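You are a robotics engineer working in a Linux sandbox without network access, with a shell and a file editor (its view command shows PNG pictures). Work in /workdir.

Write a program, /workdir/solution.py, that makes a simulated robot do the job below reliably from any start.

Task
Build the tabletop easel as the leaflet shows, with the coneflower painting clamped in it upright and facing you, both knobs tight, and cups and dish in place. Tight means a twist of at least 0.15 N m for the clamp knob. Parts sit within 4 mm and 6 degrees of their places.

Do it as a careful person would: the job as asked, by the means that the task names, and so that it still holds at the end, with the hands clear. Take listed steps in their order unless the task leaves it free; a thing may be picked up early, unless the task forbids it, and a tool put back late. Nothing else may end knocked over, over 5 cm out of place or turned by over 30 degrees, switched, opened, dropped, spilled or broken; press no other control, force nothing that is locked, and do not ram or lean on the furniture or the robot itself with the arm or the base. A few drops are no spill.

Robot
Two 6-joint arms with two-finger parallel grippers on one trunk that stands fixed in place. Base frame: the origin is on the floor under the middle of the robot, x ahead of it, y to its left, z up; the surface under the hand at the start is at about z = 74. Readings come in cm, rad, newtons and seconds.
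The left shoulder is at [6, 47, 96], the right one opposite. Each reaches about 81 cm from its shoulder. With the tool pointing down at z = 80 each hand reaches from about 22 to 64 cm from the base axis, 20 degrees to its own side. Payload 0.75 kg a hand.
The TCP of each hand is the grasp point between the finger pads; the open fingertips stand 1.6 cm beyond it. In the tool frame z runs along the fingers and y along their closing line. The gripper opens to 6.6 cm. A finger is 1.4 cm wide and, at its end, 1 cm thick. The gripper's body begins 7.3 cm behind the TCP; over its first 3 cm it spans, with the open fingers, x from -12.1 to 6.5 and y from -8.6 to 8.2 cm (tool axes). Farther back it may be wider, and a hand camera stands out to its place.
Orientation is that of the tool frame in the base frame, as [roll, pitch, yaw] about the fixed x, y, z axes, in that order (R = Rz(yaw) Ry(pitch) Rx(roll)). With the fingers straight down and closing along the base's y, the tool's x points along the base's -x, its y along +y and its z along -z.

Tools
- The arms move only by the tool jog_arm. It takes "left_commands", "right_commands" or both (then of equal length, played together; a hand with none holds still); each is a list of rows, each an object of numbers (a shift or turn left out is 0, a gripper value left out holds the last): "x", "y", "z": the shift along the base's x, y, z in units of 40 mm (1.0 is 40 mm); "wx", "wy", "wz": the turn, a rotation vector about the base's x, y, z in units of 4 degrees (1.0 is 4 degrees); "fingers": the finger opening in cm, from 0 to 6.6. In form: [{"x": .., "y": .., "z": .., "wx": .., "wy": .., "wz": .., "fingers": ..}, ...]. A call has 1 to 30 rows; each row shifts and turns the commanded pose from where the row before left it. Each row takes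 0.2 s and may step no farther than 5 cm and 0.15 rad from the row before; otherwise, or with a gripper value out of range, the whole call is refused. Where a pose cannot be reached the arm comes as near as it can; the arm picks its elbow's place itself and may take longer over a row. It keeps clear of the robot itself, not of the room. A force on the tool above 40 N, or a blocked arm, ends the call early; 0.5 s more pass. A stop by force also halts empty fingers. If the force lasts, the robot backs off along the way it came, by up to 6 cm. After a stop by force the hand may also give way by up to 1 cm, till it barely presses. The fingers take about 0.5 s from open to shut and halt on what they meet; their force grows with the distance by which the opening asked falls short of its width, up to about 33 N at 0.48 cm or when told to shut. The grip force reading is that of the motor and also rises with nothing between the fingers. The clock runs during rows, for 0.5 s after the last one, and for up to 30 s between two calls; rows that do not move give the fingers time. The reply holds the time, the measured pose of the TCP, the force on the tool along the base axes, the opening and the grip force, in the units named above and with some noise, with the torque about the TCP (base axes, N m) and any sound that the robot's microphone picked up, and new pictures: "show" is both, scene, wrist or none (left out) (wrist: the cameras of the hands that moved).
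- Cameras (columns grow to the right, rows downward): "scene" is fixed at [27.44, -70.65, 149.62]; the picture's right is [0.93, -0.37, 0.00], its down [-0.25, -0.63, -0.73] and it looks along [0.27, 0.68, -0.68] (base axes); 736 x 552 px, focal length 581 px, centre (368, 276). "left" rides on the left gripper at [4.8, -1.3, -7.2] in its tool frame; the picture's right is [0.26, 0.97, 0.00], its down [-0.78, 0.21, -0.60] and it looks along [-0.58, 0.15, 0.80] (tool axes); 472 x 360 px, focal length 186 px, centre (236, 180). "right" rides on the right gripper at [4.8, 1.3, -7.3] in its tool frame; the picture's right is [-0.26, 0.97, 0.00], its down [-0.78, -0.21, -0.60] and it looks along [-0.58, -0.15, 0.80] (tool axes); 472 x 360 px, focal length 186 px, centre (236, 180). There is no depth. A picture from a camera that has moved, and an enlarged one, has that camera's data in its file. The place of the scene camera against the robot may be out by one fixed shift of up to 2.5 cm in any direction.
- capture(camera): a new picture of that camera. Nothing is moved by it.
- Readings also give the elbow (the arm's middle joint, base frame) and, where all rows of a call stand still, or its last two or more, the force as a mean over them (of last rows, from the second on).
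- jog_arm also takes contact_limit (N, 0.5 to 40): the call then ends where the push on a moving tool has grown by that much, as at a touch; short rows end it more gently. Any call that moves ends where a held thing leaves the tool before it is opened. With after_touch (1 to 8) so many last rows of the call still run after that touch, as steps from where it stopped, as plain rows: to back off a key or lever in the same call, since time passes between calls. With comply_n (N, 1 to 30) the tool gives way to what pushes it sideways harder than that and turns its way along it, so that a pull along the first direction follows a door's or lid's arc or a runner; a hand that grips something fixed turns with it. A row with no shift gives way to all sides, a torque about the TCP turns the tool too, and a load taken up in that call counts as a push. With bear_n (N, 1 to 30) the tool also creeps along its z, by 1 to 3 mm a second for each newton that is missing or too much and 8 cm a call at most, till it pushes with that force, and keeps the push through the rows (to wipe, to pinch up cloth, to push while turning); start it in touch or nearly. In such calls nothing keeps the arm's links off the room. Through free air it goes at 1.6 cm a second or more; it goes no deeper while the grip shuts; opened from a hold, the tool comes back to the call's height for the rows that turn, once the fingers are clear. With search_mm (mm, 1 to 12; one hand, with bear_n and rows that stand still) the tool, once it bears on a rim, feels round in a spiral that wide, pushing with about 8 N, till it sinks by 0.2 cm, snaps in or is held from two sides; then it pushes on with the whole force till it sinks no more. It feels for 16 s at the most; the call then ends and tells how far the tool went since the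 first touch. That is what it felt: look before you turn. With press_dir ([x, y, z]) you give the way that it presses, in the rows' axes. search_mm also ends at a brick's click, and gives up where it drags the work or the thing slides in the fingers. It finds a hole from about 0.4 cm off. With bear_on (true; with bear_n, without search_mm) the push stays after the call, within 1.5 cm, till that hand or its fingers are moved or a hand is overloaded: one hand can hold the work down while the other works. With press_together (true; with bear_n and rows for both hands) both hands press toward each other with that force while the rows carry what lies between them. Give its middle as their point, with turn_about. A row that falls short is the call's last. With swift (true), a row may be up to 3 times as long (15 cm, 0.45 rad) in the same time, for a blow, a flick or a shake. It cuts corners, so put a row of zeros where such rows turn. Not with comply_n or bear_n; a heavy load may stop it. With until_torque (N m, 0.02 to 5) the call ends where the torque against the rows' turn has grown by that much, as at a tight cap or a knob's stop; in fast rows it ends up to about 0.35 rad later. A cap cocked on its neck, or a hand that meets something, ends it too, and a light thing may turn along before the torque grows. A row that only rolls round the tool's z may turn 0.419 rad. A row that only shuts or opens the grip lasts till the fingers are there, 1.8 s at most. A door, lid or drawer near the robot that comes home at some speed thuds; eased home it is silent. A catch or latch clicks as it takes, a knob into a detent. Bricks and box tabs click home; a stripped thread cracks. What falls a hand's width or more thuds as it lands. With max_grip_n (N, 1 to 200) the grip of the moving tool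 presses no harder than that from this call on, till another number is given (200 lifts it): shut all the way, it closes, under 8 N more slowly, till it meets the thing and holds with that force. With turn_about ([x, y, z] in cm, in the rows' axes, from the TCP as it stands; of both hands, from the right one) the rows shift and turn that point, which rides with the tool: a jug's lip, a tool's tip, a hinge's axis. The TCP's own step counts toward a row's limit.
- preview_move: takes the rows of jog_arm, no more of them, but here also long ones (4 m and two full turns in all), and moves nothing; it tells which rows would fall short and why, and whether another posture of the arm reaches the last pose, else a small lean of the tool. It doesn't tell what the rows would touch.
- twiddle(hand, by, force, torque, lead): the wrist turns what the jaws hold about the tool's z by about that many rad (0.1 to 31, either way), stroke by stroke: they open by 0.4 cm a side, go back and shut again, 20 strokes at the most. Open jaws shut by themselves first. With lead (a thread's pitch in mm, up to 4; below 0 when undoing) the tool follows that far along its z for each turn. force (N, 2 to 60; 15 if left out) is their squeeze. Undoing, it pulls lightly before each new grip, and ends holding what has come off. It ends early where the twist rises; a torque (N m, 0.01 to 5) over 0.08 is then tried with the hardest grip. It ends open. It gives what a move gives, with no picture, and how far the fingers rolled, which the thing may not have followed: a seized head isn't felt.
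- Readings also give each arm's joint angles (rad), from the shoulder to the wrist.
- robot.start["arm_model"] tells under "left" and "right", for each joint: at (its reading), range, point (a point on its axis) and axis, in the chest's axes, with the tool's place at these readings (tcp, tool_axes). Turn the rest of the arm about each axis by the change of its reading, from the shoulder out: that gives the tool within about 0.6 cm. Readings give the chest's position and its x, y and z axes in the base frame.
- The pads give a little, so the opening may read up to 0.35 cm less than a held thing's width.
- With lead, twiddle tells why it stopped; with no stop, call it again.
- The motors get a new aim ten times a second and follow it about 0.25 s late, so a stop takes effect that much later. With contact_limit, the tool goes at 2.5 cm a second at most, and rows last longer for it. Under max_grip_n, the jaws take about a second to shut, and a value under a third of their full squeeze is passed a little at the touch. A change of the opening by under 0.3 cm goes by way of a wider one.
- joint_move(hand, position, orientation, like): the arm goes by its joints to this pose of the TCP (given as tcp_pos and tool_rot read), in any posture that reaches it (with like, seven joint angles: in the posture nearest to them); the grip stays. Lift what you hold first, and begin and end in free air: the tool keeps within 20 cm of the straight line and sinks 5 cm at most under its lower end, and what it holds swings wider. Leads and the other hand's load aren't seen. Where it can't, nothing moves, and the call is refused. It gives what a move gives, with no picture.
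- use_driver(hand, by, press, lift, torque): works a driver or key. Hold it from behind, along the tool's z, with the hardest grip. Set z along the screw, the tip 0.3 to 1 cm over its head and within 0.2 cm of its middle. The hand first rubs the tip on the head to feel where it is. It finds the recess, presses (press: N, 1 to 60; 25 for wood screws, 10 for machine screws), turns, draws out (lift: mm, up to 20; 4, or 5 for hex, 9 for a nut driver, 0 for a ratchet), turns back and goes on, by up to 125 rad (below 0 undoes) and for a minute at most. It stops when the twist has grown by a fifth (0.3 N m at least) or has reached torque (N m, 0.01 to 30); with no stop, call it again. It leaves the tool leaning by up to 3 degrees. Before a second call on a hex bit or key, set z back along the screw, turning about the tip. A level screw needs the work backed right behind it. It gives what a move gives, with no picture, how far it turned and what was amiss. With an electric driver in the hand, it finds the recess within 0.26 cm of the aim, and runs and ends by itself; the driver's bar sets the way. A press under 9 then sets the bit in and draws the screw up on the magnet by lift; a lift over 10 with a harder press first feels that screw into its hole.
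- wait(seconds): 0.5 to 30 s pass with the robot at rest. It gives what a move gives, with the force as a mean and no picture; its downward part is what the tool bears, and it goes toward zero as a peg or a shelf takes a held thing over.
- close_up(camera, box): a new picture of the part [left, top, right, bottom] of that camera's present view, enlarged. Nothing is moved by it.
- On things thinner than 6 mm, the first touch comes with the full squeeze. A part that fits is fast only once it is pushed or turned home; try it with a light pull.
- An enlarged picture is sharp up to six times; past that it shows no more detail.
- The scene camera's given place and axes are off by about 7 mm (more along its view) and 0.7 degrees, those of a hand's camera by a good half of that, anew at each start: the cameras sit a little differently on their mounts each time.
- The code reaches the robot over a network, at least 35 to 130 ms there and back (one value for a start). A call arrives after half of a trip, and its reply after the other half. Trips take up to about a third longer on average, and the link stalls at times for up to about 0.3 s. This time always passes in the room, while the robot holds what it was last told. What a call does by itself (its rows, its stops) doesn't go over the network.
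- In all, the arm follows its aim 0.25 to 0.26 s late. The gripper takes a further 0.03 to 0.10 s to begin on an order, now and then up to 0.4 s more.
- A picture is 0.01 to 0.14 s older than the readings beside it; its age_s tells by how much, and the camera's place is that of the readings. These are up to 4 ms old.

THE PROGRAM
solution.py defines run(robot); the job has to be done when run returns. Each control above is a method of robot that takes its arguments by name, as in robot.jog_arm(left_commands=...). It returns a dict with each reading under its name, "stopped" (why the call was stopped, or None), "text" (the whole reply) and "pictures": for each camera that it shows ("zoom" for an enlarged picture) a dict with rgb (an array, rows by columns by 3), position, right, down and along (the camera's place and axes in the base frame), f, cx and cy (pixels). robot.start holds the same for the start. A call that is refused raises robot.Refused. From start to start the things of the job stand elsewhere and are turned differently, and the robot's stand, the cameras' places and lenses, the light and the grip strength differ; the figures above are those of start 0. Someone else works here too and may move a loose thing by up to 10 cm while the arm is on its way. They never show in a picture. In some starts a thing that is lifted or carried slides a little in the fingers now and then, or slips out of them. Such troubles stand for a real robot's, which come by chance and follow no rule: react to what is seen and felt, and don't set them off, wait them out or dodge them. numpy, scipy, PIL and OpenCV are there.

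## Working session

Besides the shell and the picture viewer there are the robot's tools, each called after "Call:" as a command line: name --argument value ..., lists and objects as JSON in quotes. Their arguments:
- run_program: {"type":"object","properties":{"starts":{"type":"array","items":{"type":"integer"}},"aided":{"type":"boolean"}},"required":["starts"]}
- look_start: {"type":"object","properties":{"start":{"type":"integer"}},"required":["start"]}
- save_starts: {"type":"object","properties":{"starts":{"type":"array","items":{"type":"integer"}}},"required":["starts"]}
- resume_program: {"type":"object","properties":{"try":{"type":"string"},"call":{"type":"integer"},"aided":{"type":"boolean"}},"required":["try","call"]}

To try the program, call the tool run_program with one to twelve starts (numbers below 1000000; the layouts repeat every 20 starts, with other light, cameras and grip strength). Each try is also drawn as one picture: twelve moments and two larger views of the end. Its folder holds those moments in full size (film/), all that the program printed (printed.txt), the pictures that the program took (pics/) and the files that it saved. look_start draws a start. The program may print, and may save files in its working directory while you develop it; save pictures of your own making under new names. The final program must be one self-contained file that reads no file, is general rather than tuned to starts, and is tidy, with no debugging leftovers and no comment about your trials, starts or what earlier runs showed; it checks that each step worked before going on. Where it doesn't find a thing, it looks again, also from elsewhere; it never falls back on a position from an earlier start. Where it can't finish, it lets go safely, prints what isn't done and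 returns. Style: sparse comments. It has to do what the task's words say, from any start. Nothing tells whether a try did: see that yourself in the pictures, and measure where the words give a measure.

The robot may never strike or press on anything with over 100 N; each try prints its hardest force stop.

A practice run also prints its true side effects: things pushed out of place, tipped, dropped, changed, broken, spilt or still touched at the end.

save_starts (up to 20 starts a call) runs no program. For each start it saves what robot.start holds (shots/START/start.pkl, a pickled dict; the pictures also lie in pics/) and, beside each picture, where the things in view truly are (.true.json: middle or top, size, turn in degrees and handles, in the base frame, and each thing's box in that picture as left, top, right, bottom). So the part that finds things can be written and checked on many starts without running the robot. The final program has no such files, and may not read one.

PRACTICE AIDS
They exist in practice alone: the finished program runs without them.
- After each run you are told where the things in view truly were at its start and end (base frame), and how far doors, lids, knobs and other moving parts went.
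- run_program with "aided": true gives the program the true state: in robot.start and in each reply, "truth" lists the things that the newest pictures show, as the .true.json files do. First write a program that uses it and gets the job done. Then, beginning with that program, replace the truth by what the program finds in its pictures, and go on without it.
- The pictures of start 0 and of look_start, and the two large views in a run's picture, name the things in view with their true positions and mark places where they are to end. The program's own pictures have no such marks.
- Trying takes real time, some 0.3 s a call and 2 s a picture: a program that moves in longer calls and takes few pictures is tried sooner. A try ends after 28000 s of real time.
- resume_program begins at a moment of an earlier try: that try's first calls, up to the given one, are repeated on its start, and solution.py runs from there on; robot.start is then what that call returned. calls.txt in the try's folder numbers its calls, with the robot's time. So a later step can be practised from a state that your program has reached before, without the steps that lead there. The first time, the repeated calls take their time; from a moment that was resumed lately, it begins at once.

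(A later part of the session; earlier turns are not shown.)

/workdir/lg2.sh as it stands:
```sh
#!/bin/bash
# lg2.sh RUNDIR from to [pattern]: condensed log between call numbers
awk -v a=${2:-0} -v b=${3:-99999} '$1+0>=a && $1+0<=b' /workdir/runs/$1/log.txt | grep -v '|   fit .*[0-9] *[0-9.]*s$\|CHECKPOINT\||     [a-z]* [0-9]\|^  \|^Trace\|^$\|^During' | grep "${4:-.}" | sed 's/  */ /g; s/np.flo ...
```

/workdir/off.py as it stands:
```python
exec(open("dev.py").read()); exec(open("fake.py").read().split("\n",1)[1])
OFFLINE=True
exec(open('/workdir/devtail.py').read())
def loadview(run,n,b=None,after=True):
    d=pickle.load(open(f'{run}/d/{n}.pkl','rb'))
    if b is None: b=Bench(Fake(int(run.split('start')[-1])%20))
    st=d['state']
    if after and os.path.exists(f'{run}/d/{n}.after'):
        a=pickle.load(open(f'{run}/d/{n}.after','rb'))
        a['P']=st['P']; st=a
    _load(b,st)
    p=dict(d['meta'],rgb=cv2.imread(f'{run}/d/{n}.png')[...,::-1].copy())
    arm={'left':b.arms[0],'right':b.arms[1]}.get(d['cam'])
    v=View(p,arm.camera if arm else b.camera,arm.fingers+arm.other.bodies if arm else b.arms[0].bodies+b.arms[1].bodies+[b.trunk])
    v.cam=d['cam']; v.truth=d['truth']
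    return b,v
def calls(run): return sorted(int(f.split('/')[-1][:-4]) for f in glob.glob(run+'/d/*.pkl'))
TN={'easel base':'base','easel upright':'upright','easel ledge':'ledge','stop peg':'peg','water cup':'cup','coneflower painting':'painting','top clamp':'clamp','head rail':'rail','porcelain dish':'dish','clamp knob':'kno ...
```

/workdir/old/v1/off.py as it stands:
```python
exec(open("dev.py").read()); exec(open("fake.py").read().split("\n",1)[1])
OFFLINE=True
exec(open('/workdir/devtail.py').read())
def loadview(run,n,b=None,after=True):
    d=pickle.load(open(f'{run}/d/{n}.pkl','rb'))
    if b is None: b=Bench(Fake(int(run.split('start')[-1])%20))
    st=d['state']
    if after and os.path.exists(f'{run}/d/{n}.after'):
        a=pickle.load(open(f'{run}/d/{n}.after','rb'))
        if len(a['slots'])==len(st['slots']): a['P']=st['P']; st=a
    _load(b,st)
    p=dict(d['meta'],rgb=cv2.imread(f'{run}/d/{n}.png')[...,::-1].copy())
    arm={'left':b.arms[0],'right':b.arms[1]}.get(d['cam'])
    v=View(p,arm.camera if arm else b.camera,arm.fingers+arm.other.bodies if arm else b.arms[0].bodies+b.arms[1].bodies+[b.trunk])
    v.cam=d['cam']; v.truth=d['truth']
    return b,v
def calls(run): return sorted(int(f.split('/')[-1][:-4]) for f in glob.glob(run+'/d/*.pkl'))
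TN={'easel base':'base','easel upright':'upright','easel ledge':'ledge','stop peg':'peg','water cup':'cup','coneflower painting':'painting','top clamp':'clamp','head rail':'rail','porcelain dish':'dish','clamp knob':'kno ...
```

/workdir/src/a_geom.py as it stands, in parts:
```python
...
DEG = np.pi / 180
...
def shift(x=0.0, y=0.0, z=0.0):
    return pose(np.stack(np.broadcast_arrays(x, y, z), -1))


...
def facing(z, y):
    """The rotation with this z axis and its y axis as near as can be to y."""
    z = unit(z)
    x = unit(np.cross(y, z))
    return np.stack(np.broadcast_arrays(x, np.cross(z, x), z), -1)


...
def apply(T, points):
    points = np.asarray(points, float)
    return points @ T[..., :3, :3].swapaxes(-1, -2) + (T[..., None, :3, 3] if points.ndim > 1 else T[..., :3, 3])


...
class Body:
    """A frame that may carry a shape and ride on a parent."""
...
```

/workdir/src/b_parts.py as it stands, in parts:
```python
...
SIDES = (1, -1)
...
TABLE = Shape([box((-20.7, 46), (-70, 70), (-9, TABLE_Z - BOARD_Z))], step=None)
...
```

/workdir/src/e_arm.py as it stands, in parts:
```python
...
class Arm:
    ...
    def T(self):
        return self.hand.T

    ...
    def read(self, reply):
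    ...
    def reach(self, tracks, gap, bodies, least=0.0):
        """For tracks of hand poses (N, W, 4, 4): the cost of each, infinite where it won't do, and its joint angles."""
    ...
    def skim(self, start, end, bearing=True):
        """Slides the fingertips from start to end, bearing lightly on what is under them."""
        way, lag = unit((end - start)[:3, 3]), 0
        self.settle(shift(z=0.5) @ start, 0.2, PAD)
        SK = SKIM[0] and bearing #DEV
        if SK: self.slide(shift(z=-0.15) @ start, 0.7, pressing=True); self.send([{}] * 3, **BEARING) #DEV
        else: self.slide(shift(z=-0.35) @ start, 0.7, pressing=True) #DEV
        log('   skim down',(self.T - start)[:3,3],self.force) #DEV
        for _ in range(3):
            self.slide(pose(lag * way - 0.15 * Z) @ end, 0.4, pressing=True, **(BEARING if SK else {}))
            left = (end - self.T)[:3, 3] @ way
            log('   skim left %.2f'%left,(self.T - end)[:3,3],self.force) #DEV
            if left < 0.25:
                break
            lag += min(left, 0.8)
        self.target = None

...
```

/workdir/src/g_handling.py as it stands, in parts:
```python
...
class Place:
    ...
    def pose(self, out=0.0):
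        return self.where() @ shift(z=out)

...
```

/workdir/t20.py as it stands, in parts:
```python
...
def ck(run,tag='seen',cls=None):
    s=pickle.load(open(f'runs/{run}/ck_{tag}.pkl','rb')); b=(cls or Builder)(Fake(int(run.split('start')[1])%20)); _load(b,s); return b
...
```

```bash
cd /workdir; sort -k4 -n /tmp/mem.txt | tail -1; for s in 1 21 8 28 14 34; do echo "=== $s"; W=125 ./lg2.sh 024_start$s 0 9999 'TRIAL\|RESULT\|skim left\|gap\|deep\|SHOVE\|MISHAP\|STOP\|FETCH\|WAY\|under\|Error' | sed 's/hold left \[[^]]*\] z \[[^]]*\]//; s/skim left/sk/' | tr '\n' ';' | sed 's/;[0-9]* [0-9]*| */; /g; s/; TRIAL/\nTRIAL/g'; echo; done
```

```text
16:35:27 Mem: 3987 3144 589 13 481 843 7.08 2.53 0.98 10/160 2667
=== 1
42 94| TRIAL 42 at [10.62 29.27 0.28] up [-1. 0.01 0. ]; SHOVE painting 14.7 left [60.42 23.26 75.35] [57.87 31.26 75.3 ]; sk 2.32 [ 0.24 -2.36 -0.1 ] [11.7 -8. 6.2]; sk 1.50 [ 0.03 -1.57 -0.09] [12.7 -7.5 7.5]; sk 0.79 [-0.16 -0.88 -0.1 ] [11.1 -7.4 6.2]; under [0.63]; sk 0.28 [ 0.04 0.36 -0.11] [-13.2 1.9 9.2]; sk 0.12 [ 0.2 0.28 -0.11] [-10.3 2. 6.7]; gap 0.00 for 0.40; MISHAP the painting was not gripped
TRIAL 50 at [ 8.7 35.07 0.21] up [-1. 0.01 -0. ]; SHOVE painting 6.6 left [58.48 29.09 75.32] [57.81 32.63 75.3 ]; sk 2.16 [ 0.2 -2.16 -0.09] [13.7 -9.3 5.8]; sk 1.62 [ 0.12 -1.62 -0.09] [13.9 -9.3 7.3]; sk 0.61 [-0.01 -0.63 -0.09] [13.2 -8.7 5.8]; under [0.68]; sk 0.00 [ 0.13 0.07 -0.14] [-11.1 0.2 5.4]; gap 0.01 for 0.40; MISHAP the painting was not gripped
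TRIAL 33 at [ 8.43 37.49 0.25] up [-1. 0. 0.]; SHOVE painting 6.7 left [58.25 31.47 75.32] [58.11 32.67 75.3 ]; sk 1.73 [ 0.18 -1.73 -0.12] [14.7 -8.3 5.3]; sk 1.36 [ 0.13 -1.36 -0.13] [13. -8.1 6.9]; sk 0.68 [-0.01 -0.69 -0.12] [11.8 -9.1 4.9]; IN THE WAY cup; gap 4.08 for 4.20; under [0.54]; sk 0.47 [ 0.2 0.59 -0.17] [-11.4 2. 8. ]; sk 0.11 [ 0.43 0.3 -0.16] [-9.4 2.8 7.9]; gap 0.42 for 0.40; RESULT 33 overlap 0.20 gap 0.3
TRIAL 42 at [ 9.5 37.9 0.23] up [-1. 0. 0.]; under [0.58]; sk 0.61 [ 0.27 0.71 -0.15] [-9.6 2.6 6.4]; sk -0.01 [ 0.52 0.13 -0.11] [-8.5 2.7 4.5]; gap 0.00 for 0.40; MISHAP the painting was not gripped
TRIAL 42 at [ 9.6 33.39 0.2 ] up [-1. 0. -0.]; SHOVE painting 7.1 left [59.39 27.42 75.31] [58.99 33.4 75.3 ]; sk 2.50 [ 0.25 -2.49 -0.13] [11.5 -8.7 6.1]; sk 1.84 [ 0.19 -1.83 -0.13] [12.7 -8.2 6.4]; sk 1.05 [ 0.15 -1.04 -0.12] [11.9 -8.2 7.5]; SHOVE painting 6.5 left [58.95 36.4 75.35] [59.07 34. 75.3 ]; sk 0.61 [ 0.08 0.62 -0.14] [-15.2 4.5 5. ]; sk 0.56 [ 0.14 0.57 -0.15] [-18.1 5.9 6.9]; sk 0.26 [ 0.23 0.27 -0.14] [-14.3 5.2 5.4]; under [0.57]; sk 0.35 [ 0.15 0.42 -0.11] [-11.2 0.9 5.4]; sk -0.04 [ 0.36 0.09 -0.12] [-11.9 1.2 5.2]; gap 0.00 for 0.40; MISHAP the painting was not gripped;
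=== 21
39 99| TRIAL 42 at [10.66 29.24 0.2 ] up [-1. 0. 0.]; SHOVE painting 14.7 left [63.95 21.81 75.3 ] [61.43 29.82 75.3 ]; sk 0.56 [ 0.03 -0.58 -0.07] [14.8 -5.4 -3.9]; sk -0.00 [-0.22 -0.06 -0.07] [15.5 -5.5 -4.7]; under [0.55]; sk 0.59 [ 0.44 0.98 -0.09] [-10.7 2.8 8.2]; sk 0.19 [ 0.72 0.68 -0.09] [-12.3 3.5 8.1]; gap 0.05 for 0.40; MISHAP the painting was not gripped
TRIAL 50 at [ 8.43 35.47 0.21] up [-1. 0. 0.]; SHOVE painting 7.5 left [61.72 28.1 75.29] [61.16 31.66 75.3 ]; sk 0.49 [ 0.03 -0.49 -0.06] [15.8 -6.9 -4.1]; sk 0.15 [-0.21 -0.19 -0.09] [17.7 -7. -4. ]; under [0.6]; sk 0.53 [ 0.31 0.71 -0.11] [-11.9 2.5 5.9]; sk 0.12 [ 0.63 0.4 -0.12] [-14.6 2.9 7.8]; gap 0.02 for 0.40; MISHAP the painting was not gripped
TRIAL 33 at [ 8.47 36.25 0.21] up [-1. 0. 0.]; SHOVE painting 8.0 left [61.77 28.86 75.29] [61.64 31.26 75.3 ]; sk 0.76 [-0.11 -0.76 -0.08] [15.4 -7. -2.2]; sk 0.09 [-0.2 -0.1 -0.08] [17.3 -8.4 -1.7]; under [0.47]; sk 0.19 [ 0.12 0.24 -0.08] [-10.8 1.3 6.1]; gap 0.01 for 0.40; MISHAP the painting was not gripped
TRIAL 42 at [ 9.58 34.16 0.21] up [-1. 0. 0.]; SHOVE painting 6.9 left [62.89 26.77 75.3 ] [61.94 31.48 75.3 ]; sk 0.29 [ 0.08 -0.28 -0.09] [17.3 -4.1 -6.6]; sk -0.04 [ 0.14 0.06 -0.07] [17.9 -4.3 -6.5]; under [0.54]; sk 0.73 [ 0.15 0.89 -0.12] [-11.7 1.7 8. ]; sk -0.43 [ 0.35 -0.3 -0.1 ] [-11.7 1.4 5.8]; gap 0.02 for 0.40; MISHAP the painting was not gripped
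TRIAL 42 at [10.05 33.18 0.21] up [-1. 0. 0.]; SHOVE painting 7.2 left [63.36 25.8 75.29] [62.16 31.68 75.3 ]; sk 0.36 [ 0.12 -0.34 -0.04] [16.7 -4.3 -6.7]; sk -0.06 [-0.09 0.04 -0.07] [18.1 -4.2 -5.8]; under [0.49]; sk 0.29 [ 0.09 0.36 -0.12] [-13.8 1.1 7.3]; sk 0.14 [ 0.31 0.31 -0.12] [-14.6 1.9 7.8]; gap 0.00 for 0.40; MISHAP the painting was not gripped;
=== 8
42 99| TRIAL 42 at [ 2.5 44.09 -0.1 ] up [-1. 0.1 -0.02]; SHOVE painting 35.7 left [47.38 42.9 75.07] [49.66 42.15 75.18]; sk -0.02 [0.03 0.02 0.01] [-8.5 1.5 2.4]; SHOVE painting 35.8 left [49.71 42.25 75.15] [50.86 41.88 75.2 ]; sk 0.10 [-0.07 0.09 0.15] [-9.4 2.4 3.1]; SHOVE painting 8.9 left [50.8 42. 75.17] [50.09 39.71 75.3 ]; sk 3.27 [ 0.99 3.11 -0.14] [9.2 9.5 7.2]; sk 2.97 [ 0.89 2.84 -0.13] [11.7 10.8 7.1]; sk 2.07 [ 0.6 1.99 -0.13] [9.7 9.9 5.7]; under [0.49]; sk 1.36 [ 0.31 1.34 -0.24] [6.3 6.9 5.6]; sk 1.35 [ 0.36 1.32 -0.26] [4.6 9. 8.9]; sk 1.30 [ 0.4 1.27 -0.25] [ 6.4 10.6 8.3]; gap 0.02 for 0.40; MISHAP the painting was not gripped
TRIAL 50 at [ 3.98 36.73 0.19] up [-1. 0. -0.]; under [0.58]; sk 1.32 [ 0.87 0.99 -0.22] [16.8 3.7 2. ]; sk 1.17 [ 0.73 0.92 -0.22] [13.3 6.2 6.3]; sk 0.77 [ 0.39 0.68 -0.23] [18.9 7.3 6.2]; gap 2.05 for 0.40; STOP stopped in row 6 (left hand): the held thing left the tool; the commanded pose is now the measured one; MISHAP stopped in row 6 (left hand): the held thing left the tool; the commanded pose is now the measured one
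TRIAL 33 at [ 3.6 35.3 0.2] up [-1. 0. 0.]; under [0.46]; sk 1.60 [ 0.43 1.55 -0.21] [ 5.2 10.5 4.4]; sk 1.58 [ 0.46 1.53 -0.23] [ 3.3 12.9 8.8]; sk 1.48 [ 0.49 1.42 -0.21] [ 5. 14.4 7.9]; gap 0.00 for 0.40; MISHAP the painting was not gripped
TRIAL 42 at [ 3.48 34.3 0.2 ] up [-1. -0. -0.]; SHOVE painting 6.5 left [48.44 33.31 75.25] [48.98 34.38 75.3 ]; sk 1.97 [-0.64 -1.88 -0.1 ] [-3. -5.6 7.9]; sk 1.68 [-0.45 -1.66 -0.1 ] [-0.8 -9.6 6. ]; sk -1.72 [ 1.03 1.4 -0.09] [-3.3 2. 2.1]; under [0.47]; sk -0.09 [-0.01 -0.14 0.09] [-4.7 -0.5 -0.6]; gap 0.00 for 0.40; MISHAP the painting was not gripped
TRIAL 42 at [ 5.69 35.33 0.19] up [-1. -0. -0.]; under [0.51]; sk 1.61 [ 0.51 1.53 -0.21] [6.2 8.4 6.4]; sk 1.56 [ 0.51 1.48 -0.21] [ 9.1 11.1 9.4]; sk 1.53 [ 0.51 1.45 -0.2 ] [ 9.5 11.9 7. ]; gap 0.00 for 0.40; MISHAP the painting was not gripped;
=== 28
42 98| TRIAL 42 at [ 2.54 44.04 -0.05] up [-1. 0.09 -0.03]; SHOVE painting 35.7 left [48.81 44.28 75.07] [51.09 43.53 75.18]; STOP stopped in row 8 (left hand): the force on the tool passed its limit at 40 N (the readings are from after the st; MISHAP stopped in row 8 (left hand): the force on the tool passed its limit at 40 N (the readings are from after the 
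TRIAL 50 at [ 2.49 43.93 0. ] up [-1. 0.09 -0.03]; SHOVE painting 35.7 left [48.78 44.23 75.11] [51.06 43.48 75.18]; STOP stopped in row 7 (left hand): the force on the tool passed its limit at 40 N (the readings are from after the st; MISHAP stopped in row 7 (left hand): the force on the tool passed its limit at 40 N (the readings are from after the 
TRIAL 33 at [ 2.5 43.95 -0.01] up [-1. 0.09 -0.03]; SHOVE painting 35.7 left [48.81 44.28 75.08] [51.09 43.54 75.18]; STOP stopped in row 6 (left hand): the force on the tool passed its limit at 40 N (the readings are from after the st; MISHAP stopped in row 6 (left hand): the force on the tool passed its limit at 40 N (the readings are from after the 
TRIAL 42 at [ 2.49 43.94 0. ] up [-1. 0.09 -0.03]; SHOVE painting 35.7 left [48.8 44.26 75.09] [51.08 43.52 75.17]; STOP stopped in row 7 (left hand): the force on the tool passed its limit at 40 N (the readings are from after the s; MISHAP stopped in row 7 (left hand): the force on the tool passed its limit at 40 N (the readings are from after the
TRIAL 42 at [ 2.49 43.95 -0. ] up [-1. 0.09 -0.03]; SHOVE painting 35.7 left [48.79 44.27 75.1 ] [51.08 43.52 75.18]; STOP stopped in row 9 (left hand): the force on the tool passed its limit at 40 N (the readings are from after the s; MISHAP stopped in row 9 (left hand): the force on the tool passed its limit at 40 N (the readings are from after the;
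=== 14
42 102| TRIAL 42 at [ 5.13 43.18 0.08] up [-0.99 0.11 0.01]; SHOVE painting 7.2 left [52.12 43.46 75.2 ] [52.33 41.07 75.3 ]; sk -0.03 [ 0.01 -0.03 -0.1 ] [-6.4 0.2 1.8]; under [0.55]; sk 0.28 [-0.37 0.17 0.12] [-2.5 1.4 -6.5]; sk -0.18 [0.13 0.16 0.35] [-5. 0. 4.]; gap 0.02 for 0.40; MISHAP the painting was not gripped
TRIAL 50 at [ 6.55 40.95 0.2 ] up [-1. 0. -0.]; under [0.59]; sk 1.63 [ 0.13 1.63 -0.17] [3.3 8.9 8.6]; sk 1.61 [ 0.16 1.61 -0.17] [ 3.9 10.9 8. ]; sk 1.57 [ 0.17 1.57 -0.17] [ 2.7 13. 8.2]; gap 0.00 for 0.40; MISHAP the painting was not gripped
TRIAL 33 at [ 6.18 36.79 0.21] up [-1. 0. 0.]; under [0.49]; sk 1.57 [ 0.44 1.51 -0.16] [6.7 9.1 5.4]; sk 1.51 [ 0.45 1.45 -0.17] [ 8. 11.4 8.8]; sk 1.40 [ 0.4 1.34 -0.14] [ 9.1 13.5 7.2]; gap 0.00 for 0.40; MISHAP the painting was not gripped
TRIAL 42 at [ 6.11 34.27 0.22] up [-1. 0. 0.]; SHOVE painting 9.2 left [53.12 34.59 75.31] [61.51 34.28 75.3 ]; sk 0.14 [-0.14 -0.08 -0.11] [-14.5 4.3 8. ]; under [0.55]; sk 0.64 [ 0.19 0.7 -0.08] [-15.8 0.5 6.1]; sk 0.27 [ 0.4 0.36 -0.08] [-14.9 -0.6 5.2]; sk 0.13 [ 0.47 0.24 -0.1 ] [-16.3 1.8 8.2]; gap 0.00 for 0.40; MISHAP the painting was not gripped
TRIAL 42 at [14.03 28.9 0.21] up [-1. -0. -0.]; under [0.55]; sk 1.51 [ 0.18 1.55 -0.1 ] [-12.8 3.8 6.5]; sk -0.38 [ 0.15 -0.36 -0.09] [-13. 0.9 5.1]; gap 0.01 for 0.40; MISHAP the painting was not gripped;
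=== 34
42 91| TRIAL 42 at [ 5.17 43.22 -0.01] up [-0.99 0.12 0.01]; SHOVE painting 7.3 left [50.05 42.05 75.14] [50.25 39.66 75.3 ]; sk 0.08 [-0.06 0.07 0.02] [-0.3 0.3 -5.2]; under [0.52]; STOP stopped in row 6 (left hand): the force on the tool passed its limit at 46 N (the readings are from after the st; MISHAP stopped in row 6 (left hand): the force on the tool passed its limit at 46 N (the readings are from after the 
TRIAL 50 at [ 5.55 40.89 0.19] up [-1. 0. 0.]; under [0.56]; sk 1.05 [ 0.08 1.05 -0.11] [11.9 7.4 -3. ]; sk 0.30 [-0.04 0.32 -0.12] [12.3 7.4 -2.6]; sk -0.24 [-0.18 -0.21 -0.12] [12.7 6.9 -4. ]; gap 0.00 for 0.40; MISHAP the painting was not gripped
TRIAL 33 at [ 4.65 36.83 0.19] up [-1. 0. 0.]; under [0.44]; sk 0.08 [ 0.04 0.1 -0. ] [ 5.1 2.8 -5.7]; gap 0.00 for 0.40; MISHAP the painting was not gripped
TRIAL 42 at [ 5.39 33.84 0.2 ] up [-1. 0. 0.]; SHOVE painting 14.3 left [50.27 32.74 75.3 ] [59.84 33.51 75.3 ]; sk 0.02 [-0. -0.17 -0.07] [-11.4 2.7 2.8]; under [0.5]; sk 0.80 [ 0.22 0.82 -0.08] [16.4 5.8 -2.8]; sk 0.74 [ 0.27 0.76 -0.09] [14.3 7.4 -1.5]; sk -1.87 [ 0.12 -1.87 -0.06] [12.6 3. -3.1]; gap 0.02 for 0.40; MISHAP the painting was not gripped
TRIAL 42 at [14.33 30.26 0.19] up [-1. 0. -0.]; under [0.51]; sk 0.01 [ 0. 0.01 -0.09] [-12.9 0.3 4.9]; gap 0.01 for 0.40; MISHAP the painting was not gripped;
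```

```bash
cd /workdir && for s in 17 37 18 19; do echo "=== $s"; W=125 ./lg2.sh 024_start$s 0 9999 'TRIAL\|RESULT\|skim left\|gap\|deep\|SHOVE\|MISHAP\|STOP\|FETCH\|WAY\|under\|Error' | sed 's/hold left \[[^]]*\] z \[[^]]*\]//; s/skim left/sk/' | tr '\n' ';' | sed 's/;[0-9]* [0-9]*| */; /g; s/; TRIAL/\nTRIAL/g'; echo; done
```

```text
=== 17
37 74| TRIAL 42 at [-0.53 42.84 0.32] up [-0.99 -0.07 -0.07]; SHOVE painting 37.7 left [43.68 46.68 75.35] [45.49 45.1 75.3 ]; sk 0.17 [-0.02 0.24 0.04] [-7.8 0.3 4.6]; under [0.66]; sk 1.65 [ 0.76 1.46 -0.06] [11.9 10. 5.9]; sk 1.33 [ 0.55 1.21 -0.09] [12.6 11.4 4.8]; sk 0.90 [ 0.3 0.86 -0.07] [13.3 11.9 7.5]; gap 1.70 for 0.40; MISHAP the painting was not gripped
TRIAL 50 at [ 2.89 40.73 0.21] up [-1. -0. 0.]; under [0.6]; sk 1.63 [ 0.42 1.58 -0.07] [7.7 9.1 4.1]; sk 1.59 [ 0.42 1.53 -0.09] [ 7.3 11.8 7.5]; sk 1.14 [ 0.37 1.09 -0.08] [ 7.5 13. 6.4]; gap 2.40 for 0.40; STOP stopped in row 8 (left hand): the held thing left the tool; the commanded pose is now the measured one; MISHAP stopped in row 8 (left hand): the held thing left the tool; the commanded pose is now the measured one
TRIAL 33 at [ 3.17 40.55 0.25] up [-1. -0. 0.]; under [0.53]; sk 0.14 [-0.26 -0.08 -0.03] [-3. -0.3 -2.4]; gap 0.38 for 0.40; RESULT 33 overlap 0.16 gap 0.31; STOP stopped in row 13 (left hand): the held thing left the tool; the commanded pose is now the measured one; MISHAP stopped in row 13 (left hand): the held thing left the tool; the commanded pose is now the measured one
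TRIAL 42 at [ 5.76 39.07 0.21] up [-1. -0. 0.]; under [0.54]; sk 1.67 [ 0.47 1.61 -0.06] [10.2 10. 2.7]; sk 1.63 [ 0.48 1.56 -0.1 ] [ 8.3 11.6 8.1]; sk 1.45 [ 0.45 1.39 -0.11] [10.2 12.9 6.5]; gap 1.79 for 0.40; STOP stopped in row 6 (left hand): the held thing left the tool; the commanded pose is now the measured one; MISHAP stopped in row 6 (left hand): the held thing left the tool; the commanded pose is now the measured one
TRIAL 42 at [ 5.06 37.75 0.22] up [-1. -0. 0.]; under [0.58]; sk 1.58 [ 0.7 1.41 -0.1 ] [11.9 9.3 5.2]; sk 1.41 [ 0.6 1.28 -0.11] [13.8 10.8 5.8]; sk 0.94 [ 0.3 0.9 -0.11] [ 9.3 11.1 7. ]; gap 1.90 for 0.40; STOP stopped in row 6 (left hand): the held thing left the tool; the commanded pose is now the measured one; MISHAP stopped in row 6 (left hand): the held thing left the tool; the commanded pose is now the measured one;
=== 37
40 96| TRIAL 42 at [-0.52 42.84 0.28] up [-0.99 -0.07 -0.08]; SHOVE painting 37.7 left [45.07 46.67 75.36] [46.88 45.1 75.3 ]; sk 1.76 [-0.89 1.66 0.02] [-16.2 6.4 16.5]; sk 0.61 [-0.05 0.88 0.04] [-11.7 6. 12.3]; sk 0.18 [0.3 0.61 0.02] [-16. 5.5 15.8]; under [0.6]; sk 0.40 [ 0.05 0.41 -0.04] [10.9 6.2 -5.6]; sk 0.21 [-0.01 0.23 -0.03] [ 9.7 7.1 -4.5]; gap 1.43 for 0.40; MISHAP the painting was not gripped
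TRIAL 50 at [ 2.15 40.81 0.24] up [-1. -0. 0.]; under [0.65]; sk 0.71 [ 0.09 0.72 -0.02] [11.1 5.3 -2.6]; sk 0.19 [-0.09 0.23 0. ] [ 9.5 6.2 -3.8]; gap 2.15 for 0.40; STOP stopped in row 6 (left hand): the held thing left the tool; the commanded pose is now the measured one; MISHAP stopped in row 6 (left hand): the held thing left the tool; the commanded pose is now the measured one
TRIAL 33 at [ 3.67 40.12 0.19] up [-1. -0. -0.]; under [0.44]; sk 0.09 [0.15 0.28 0.03] [-2.9 0. -4.4]; gap 0.01 for 0.40; MISHAP the painting was not gripped
TRIAL 42 at [ 6.54 37.73 0.18] up [-1. 0. -0.]; under [0.48]; sk 0.43 [ 0.06 0.44 -0.05] [13.2 6.6 -6.2]; sk -0.04 [-0.06 -0.02 -0.05] [13.2 5.6 -6.5]; gap 1.48 for 0.40; MISHAP the painting was not gripped
TRIAL 42 at [ 6.77 36.96 0.18] up [-1. 0. -0.]; under [0.49]; sk 0.28 [-0.02 0.31 -0.06] [10. 4.3 -6.7]; sk 0.06 [-0.08 0.1 -0.04] [11.9 4.1 -6.8]; gap 1.45 for 0.40; MISHAP the painting was not gripped;
=== 18
41 93| TRIAL 42 at [ 4.72 45.97 -0.06] up [-1. -0.08 0.01]; under [0.46]; MISHAP the painting is not where it was
TRIAL 50 at [ 6.93 50.85 -0.89] up [-1. 0. 0.]; SHOVE painting 41.1 left [53.2 59.5 74.25] [34.01 60.09 74.2 ]; sk 1.24 [ 1.24 -0.06 -0.16] [10.4 0.9 6. ]; sk 0.59 [ 0.59 -0.01 -0.15] [13.2 2. 3.6]; sk -0.03 [-0.03 0.01 -0.14] [11.5 0.7 3. ]; SHOVE painting 32.5 left [32.96 60.34 74.21] [26.96 60.58 74.2 ]; sk 1.10 [ 1.11 0.12 -0.19] [10.2 1.5 4.2]; sk 0.67 [ 0.67 0.07 -0.2 ] [13.4 2.7 5.3]; sk -0.50 [-0.49 0.25 -0.2 ] [8.6 1.3 3.9]; MISHAP the painting can be neither gripped nor pushed
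TRIAL 33 at [-20.01 52.12 -0.89] up [-1. 0. 0.]; MISHAP the painting can be neither gripped nor pushed
TRIAL 42 at [-20.01 52.11 -0.89] up [-1. 0. 0.]; MISHAP the painting can be neither gripped nor pushed
TRIAL 42 at [-20.01 52.11 -0.88] up [-1. 0. 0.]; MISHAP the painting can be neither gripped nor pushed;
=== 19
41 100| TRIAL 42 at [ 2.4 46.47 -0.24] up [-1. 0.01 -0.06]; SHOVE painting 38.0 left [49.39 55.5 74.76] [49.5 53.1 75.03]; sk 1.22 [0.26 1.23 0.2 ] [8.6 5.9 5.1]; sk 0.30 [0.55 0.33 0.22] [9.3 4.8 5.1]; sk 0.29 [0.55 0.32 0.22] [7.2 6.6 6.6]; MISHAP the painting can be neither gripped nor pushed
TRIAL 50 at [ 6.67 48.46 -0.97] up [-1. -0. -0.]; MISHAP the painting can be neither gripped nor pushed
TRIAL 33 at [ 6.65 48.44 -0.96] up [-1. -0. -0.]; MISHAP the painting can be neither gripped nor pushed
TRIAL 42 at [ 6.66 48.47 -0.98] up [-1. -0. -0.]; MISHAP the painting can be neither gripped nor pushed
TRIAL 42 at [ 6.66 48.47 -0.98] up [-1. -0. -0.]; MISHAP the painting can be neither gripped nor pushed;
```

```bash
cd /workdir && W=170 ./lg2.sh 024_start19 41 62; awk '$1+0>=41 && $1+0<=62' runs/024_start19/log.txt | grep fit | cut -c1-100 | head; ls runs/024_start19/d/*.png | sed 's/.*\///; s/.png//' | sort -n | tr '\n' ' '; echo; awk '$1>=42 && $1<=56' runs/024_start19/moves.txt | cut -c1-200; W=170 ./lg2.sh 024_start18 41 50; ls runs/024_start18/d/*.png | sed 's/.*\///; s/.png//' | sort -n | tr '\n' ' '; cat show.py
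```

```text
41 100| TRIAL 42 at [ 2.4 46.47 -0.24] up [-1. 0.01 -0.06]
45 104| SHOVE painting 38.0 left [49.39 55.5 74.76] [49.5 53.1 75.03]
53 117| skim down [0.03 0.08 0.15] [-8.7 -2. 3.4]
54 121| skim left 1.22 [0.26 1.23 0.2 ] [8.6 5.9 5.1]
55 122| skim left 0.30 [0.55 0.33 0.22] [9.3 4.8 5.1]
56 124| skim left 0.29 [0.55 0.32 0.22] [7.2 6.6 6.6]
43 104|   fit [43] many 0.71 n214 moved 0.01 0.0  0.10s
45 104|   fit [44, 45] painting 0.91 n510 moved 0.39 2.7  0.25s
47 110|   fit [47] many 0.00 n0 moved 0.00 0.0 REJECT 0.01s
49 110|   fit [48, 49] painting 0.93 n355 moved 0.04 0.0  0.20s
58 126|   fit [58] many 0.97 n12 moved 0.00 0.0  0.09s
60 126|   fit [59, 60] painting 0.06 n369 moved 0.00 0.0 REJECT 0.29s
60 126|   fit [59, 60, 58] painting 0.97 n415 moved 0.12 0.3  0.16s
60 126|   fit [59, 60, 58] painting 0.06 n470 moved 0.00 0.0 REJECT 0.16s
4 5 6 7 10 13 15 17 19 21 25 28 31 33 35 37 43 44 45 47 48 49 58 59 60 63 64 65 68 69 70 72 73 74 78 79 80 82 83 84 88 89 90 92 93 94 98 99 100 102 103 104 108 109 110 
42 jog_arm ('l', [0.14, -0.25, 2.21, 0.15, 0.96, 0.6], [0.15, -0.25, 2.2, 0.15, 0.96, 0.61], [1.7, 0.0, 5.2], 6.61) 
46 jog_arm ('l', [0.35, 0.51, 1.68, 0.05, 0.95, -1.23], [0.35, 0.5, 1.67, 0.06, 0.94, -1.25], [-9.5, -2.4, 1.1], 3.01) 
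50 jog_arm ('l', [0.35, 0.62, 1.71, 0.05, 0.81, -1.24], [0.35, 0.61, 1.7, 0.06, 0.81, -1.25], [3.0, 0.3, 3.5], 3.01) 
51 jog_arm ('l', [0.35, 0.62, 1.7, 0.06, 0.81, -1.24], [0.35, 0.62, 1.69, 0.06, 0.81, -1.25], [-8.1, -2.6, 3.9], 3.01) 
52 jog_arm ('l', [0.35, 0.63, 1.7, 0.06, 0.8, -1.25], [0.35, 0.63, 1.69, 0.06, 0.79, -1.25], [-10.1, -3.1, 8.8], 3.08) 
53 jog_arm ('l', [0.35, 0.63, 1.7, 0.06, 0.8, -1.25], [0.35, 0.63, 1.69, 0.06, 0.79, -1.25], [-8.7, -2.0, 3.4], 3.06) 
54 jog_arm ('l', [0.3, 0.61, 1.74, 0.07, 0.76, -1.32], [0.27, 0.59, 1.75, 0.06, 0.77, -1.32], [8.6, 5.9, 5.1], 3.01) 
55 jog_arm ('l', [0.27, 0.61, 1.74, 0.07, 0.75, -1.35], [0.25, 0.58, 1.75, 0.06, 0.77, -1.34], [9.3, 4.8, 5.1], 2.99) 
56 jog_arm ('l', [0.27, 0.61, 1.75, 0.07, 0.75, -1.35], [0.25, 0.58, 1.76, 0.06, 0.77, -1.35], [7.2, 6.6, 6.6], 2.98) 
41 93| TRIAL 42 at [ 4.72 45.97 -0.06] up [-1. -0.08 0.01]
46 102| PLAN painting [('12.2', 'l', 'tuple'), ('inf', 'l', 'NoneType'), ('inf', 'r', 'NoneType')]
46 102| hold left [ 0. -3. 0.8] z [0. 0. 1.] under [0.46]
3 6 7 8 9 10 13 16 18 20 22 24 29 32 34 36 38 40 44 45 46 48 49 50 52 53 59 60 61 62 63 66 67 68 70 71 72 85 86 87 90 91 92 93 94 97 98 99 110 111 112 115 116 117 118 119 122 123 124 125 126 129 130 131 136 137 138 139 140 142 143 144 148 149 150 151 152 155 156 157 161 162 163 164 165 exec(open("off.py").read())
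# show.py run cols scale calls... : pictures with fitted outlines
run=sorted(glob.glob('runs/'+sys.argv[1]+'*'))[0]; ims=[]
for n in sys.argv[4:]:
    raw=n.endswith('r'); b,v=loadview(run,int(n.rstrip('rb')),after=not n.endswith('b'))
    im=draw(v,[] if raw else b.parts,b.blockers(),gap=4); cv2.putText(im,n,(3,16),0,.6,(0,255,255),2); ims.append(cv2.resize(im,(472,360),interpolation=cv2.INTER_AREA) if float(sys.argv[3])<=1 else im)
cv2.imwrite('v/a.png',mont(ims,int(sys.argv[2]),min(float(sys.argv[3]),1)))
```

```bash
cd /workdir && python show.py 024_start19 3 1 43 44 45 47 49 58r && cp v/a.png v/b.png && W=170 ./lg2.sh 024_start18 46 58 ; awk '$1>=46 && $1<=58' runs/024_start18/moves.txt | cut -c1-150;  awk '$1+0>=46 && $1+0<=53' runs/024_start18/log.txt | grep fit | cut -c1-100; python show.py 024_start18 3 1 44 48 49 50 52 53
```

```text
46 102| PLAN painting [('12.2', 'l', 'tuple'), ('inf', 'l', 'NoneType'), ('inf', 'r', 'NoneType')]
46 102| hold left [ 0. -3. 0.8] z [0. 0. 1.] under [0.46]
53 112| MISHAP the painting is not where it was
47 jog_arm ('l', [0.38, 0.15, 2.66, -2.3, 0.56, 1.16], [0.39, 0.16, 2.66, -2.29, 0.56, 1.16], [2.4, 0.8, 2.7], 6.26) 
51 jog_arm ('l', [0.32, 0.34, 2.55, -2.44, 0.61, 1.26], [0.32, 0.33, 2.54, -2.45, 0.61, 1.26], [-5.8, -1.0, 4.5], 6.26) 
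54 jog_arm ('l', [0.32, 0.34, 2.55, -2.43, 0.61, 1.25], [0.32, 0.33, 2.54, -2.45, 0.61, 1.26], [-5.1, -1.6, 5.1], 6.6) 
55 jog_arm ('r', [0.02, -1.01, 2.15, -0.01, 1.3, 0.01], [-0.0, -1.01, 2.15, -0.0, 1.29, -0.0], [1.3, 0.1, 2.5], 6.57) 
56 jog_arm ('l', [0.14, -0.2, 1.62, -1.05, 0.59, 0.53], [-0.0, -0.61, 0.89, 0.0, 0.59, -0.0], [0.4, -0.4, -4.4], 6.6) 
57 jog_arm ('l', [0.18, -0.58, 0.98, -0.33, 0.6, 0.16], [-0.0, -0.61, 0.89, 0.0, 0.59, -0.0], [1.0, 0.5, -2.1], 6.6) 
58 jog_arm ('l', [-0.01, -0.6, 0.91, 0.02, 0.6, -0.02], [-0.0, -0.61, 0.89, 0.0, 0.6, -0.0], [0.0, -1.0, -10.2], 6.6) 
46 102|   fit [45, 46] painting 0.90 n488 moved 0.09 0.1  0.19s
48 109|   fit [48] many 0.90 n121 moved 0.00 0.0  0.17s
50 109|   fit [49, 50] painting 0.93 n511 moved 0.04 0.3  0.18s
53 112|   fit [52, 53] painting 0.09 n476 moved 0.00 0.0 REJECT 0.21s
```

View /workdir/v/b.png

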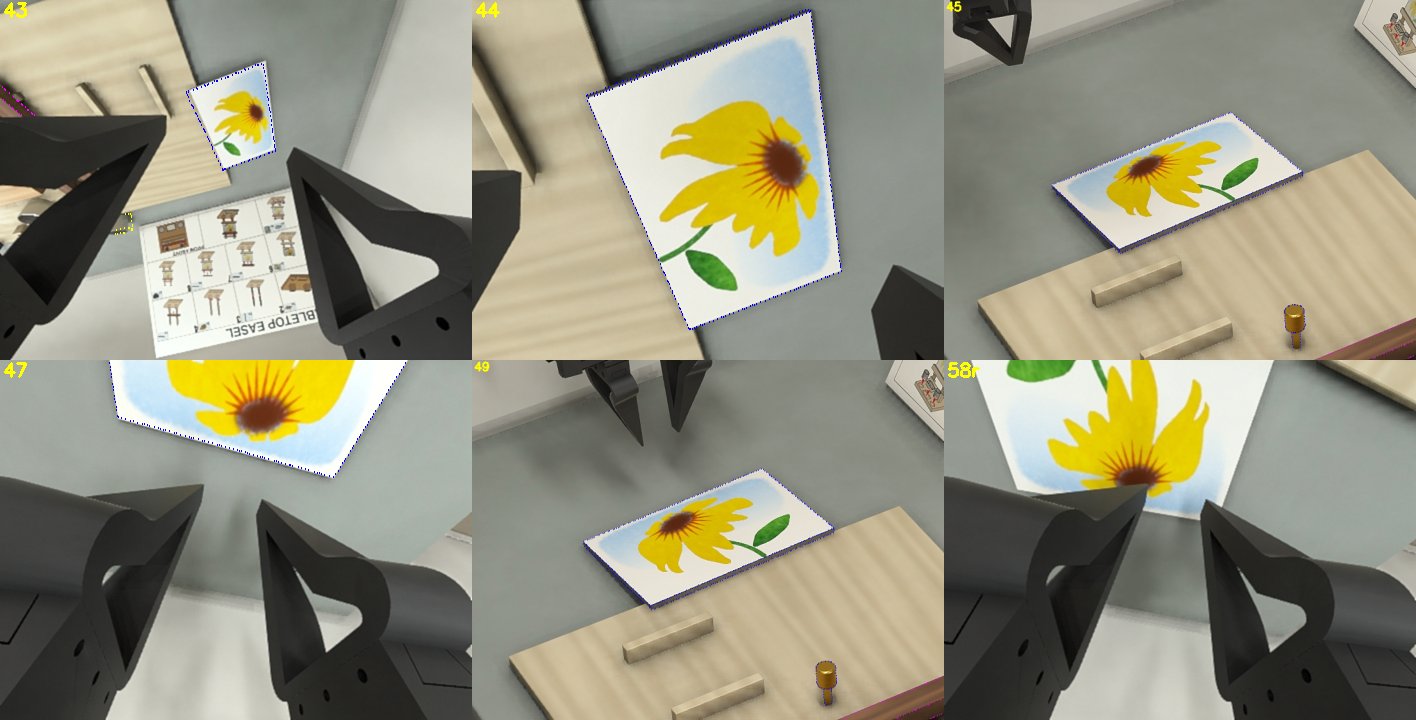

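View /workdir/v/a.png

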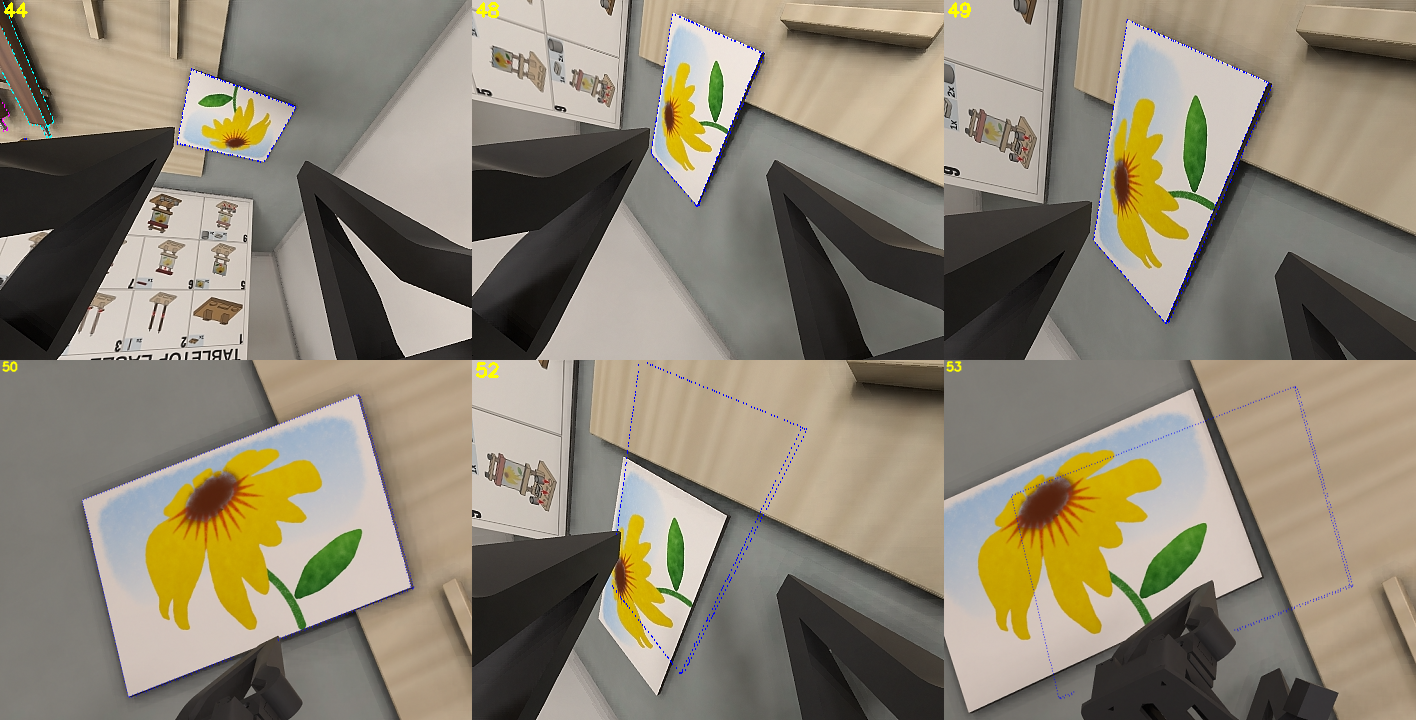

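```bash
cd /workdir
ls runs/024_start18/film; python - <<'EOF'
import cv2,glob
f=sorted(glob.glob('/workdir/runs/024_start18/film/*'))
print(cv2.imread(f[-1]).shape)
EOF
```

```text
00_0s.png
01_14s.png
02_52s.png
03_71s.png
04_93s.png
05_109s.png
06_134s.png
07_151s.png
08_185s.png
09_226s.png
10_257s.png
11_303s.png
(400, 640, 3)
```

View /workdir/runs/024_start18/film.png

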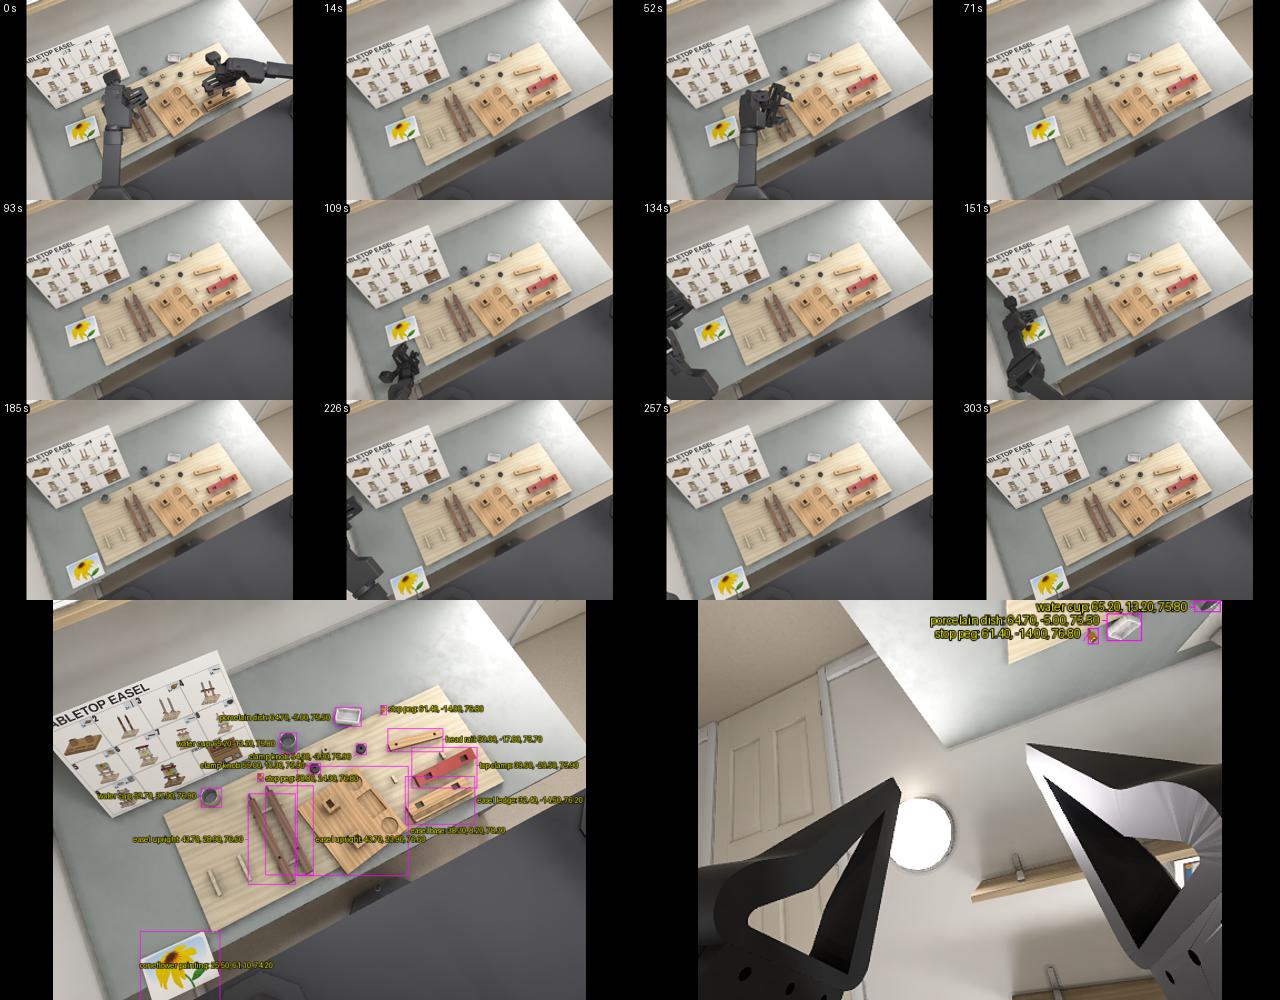

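```bash
cd /workdir && cat > t28.py <<'EOF'
exec(open("t20.py").read().split("if __name__")[0])
def track(E,ahead,s,L,roll,u,gap=2.5,top=50):
    P=E+L*ahead; ax=np.cross(ahead,Z); out=[]
    for th,sl,back in ((0,s,6),(0,s,2),(0,s,0),(15,s,0),(32,max(s,32),0),(top,top,0)):
        e=P+L*(-np.cos(th*DEG)*ahead+np.sin(th*DEG)*Z)+ahead*th/25
        z=np.cos(sl*DEG)*ahead-np.sin(sl*DEG)*Z; dn=-np.sin(sl*DEG)*ahead-np.cos(sl*DEG)*Z
        out.append(pose(e+z*(u-1.6-back)-dn*gap/2,facing(z,roll*dn)))
    return np.array(out)
for run in ('024_start1','024_start8','024_start17','024_start18'):
    b=ck(run); arm=b.arms[0]; print(run,b.board.T[:2,3])
    for y in (44,50,56,62):
      for x in (-23,-25.5):
        row=''
        for az in range(-150,151,15):
            best='.'
            for s in (50,45,40,35,27):
                ahead=b.board.T[:3,:3]@(np.cos(az*DEG),np.sin(az*DEG),0)
                tr=np.array([track(apply(b.board.T,(x,y,-1.1)),ahead,s,11,r,0.9) for r in SIDES])
                c,q=arm.reach(tr,2.5,[f for f in b.fixed if f is not b.table]+[Body('t',TABLE,shift(2.2 if abs(az)<60 else 0.6)@b.board.T)],0.05)
                if c.min()<np.inf: best=str(s//5-1)
            row+=best
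        print('  ',y,x,row)
EOF
python t28.py
```

```text
024_start1 [49.8 -6. ]
   44 -23 777748..........47888
   44 -25.5 ..77.............77..
   50 -23 778999..........47888
   50 -25.5 ..89.............77..
   56 -23 7...............47777
   56 -25.5 .................777.
   62 -23 ...............947777
   62 -25.5 .................777.
024_start8 [44.9 -1.1]
   44 -23 .....................
   44 -25.5 .....................
   50 -23 .....................
   50 -25.5 .....................
   56 -23 .....................
   56 -25.5 .....................
   62 -23 ..................7..
   62 -25.5 .....................
024_start17 [44.2  3.8]
   44 -23 .....................
   44 -25.5 .....................
   50 -23 .....................
   50 -25.5 .....................
   56 -23 .....................
   56 -25.5 .....................
   62 -23 .....................
   62 -25.5 .....................
024_start18 [46.3  8.7]
   44 -23 .....................
   44 -25.5 .....................
   50 -23 ...9..............88.
   50 -25.5 .....................
   56 -23 ..................777
   56 -25.5 ....................7
   62 -23 ..................7.7
   62 -25.5 .....................
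```

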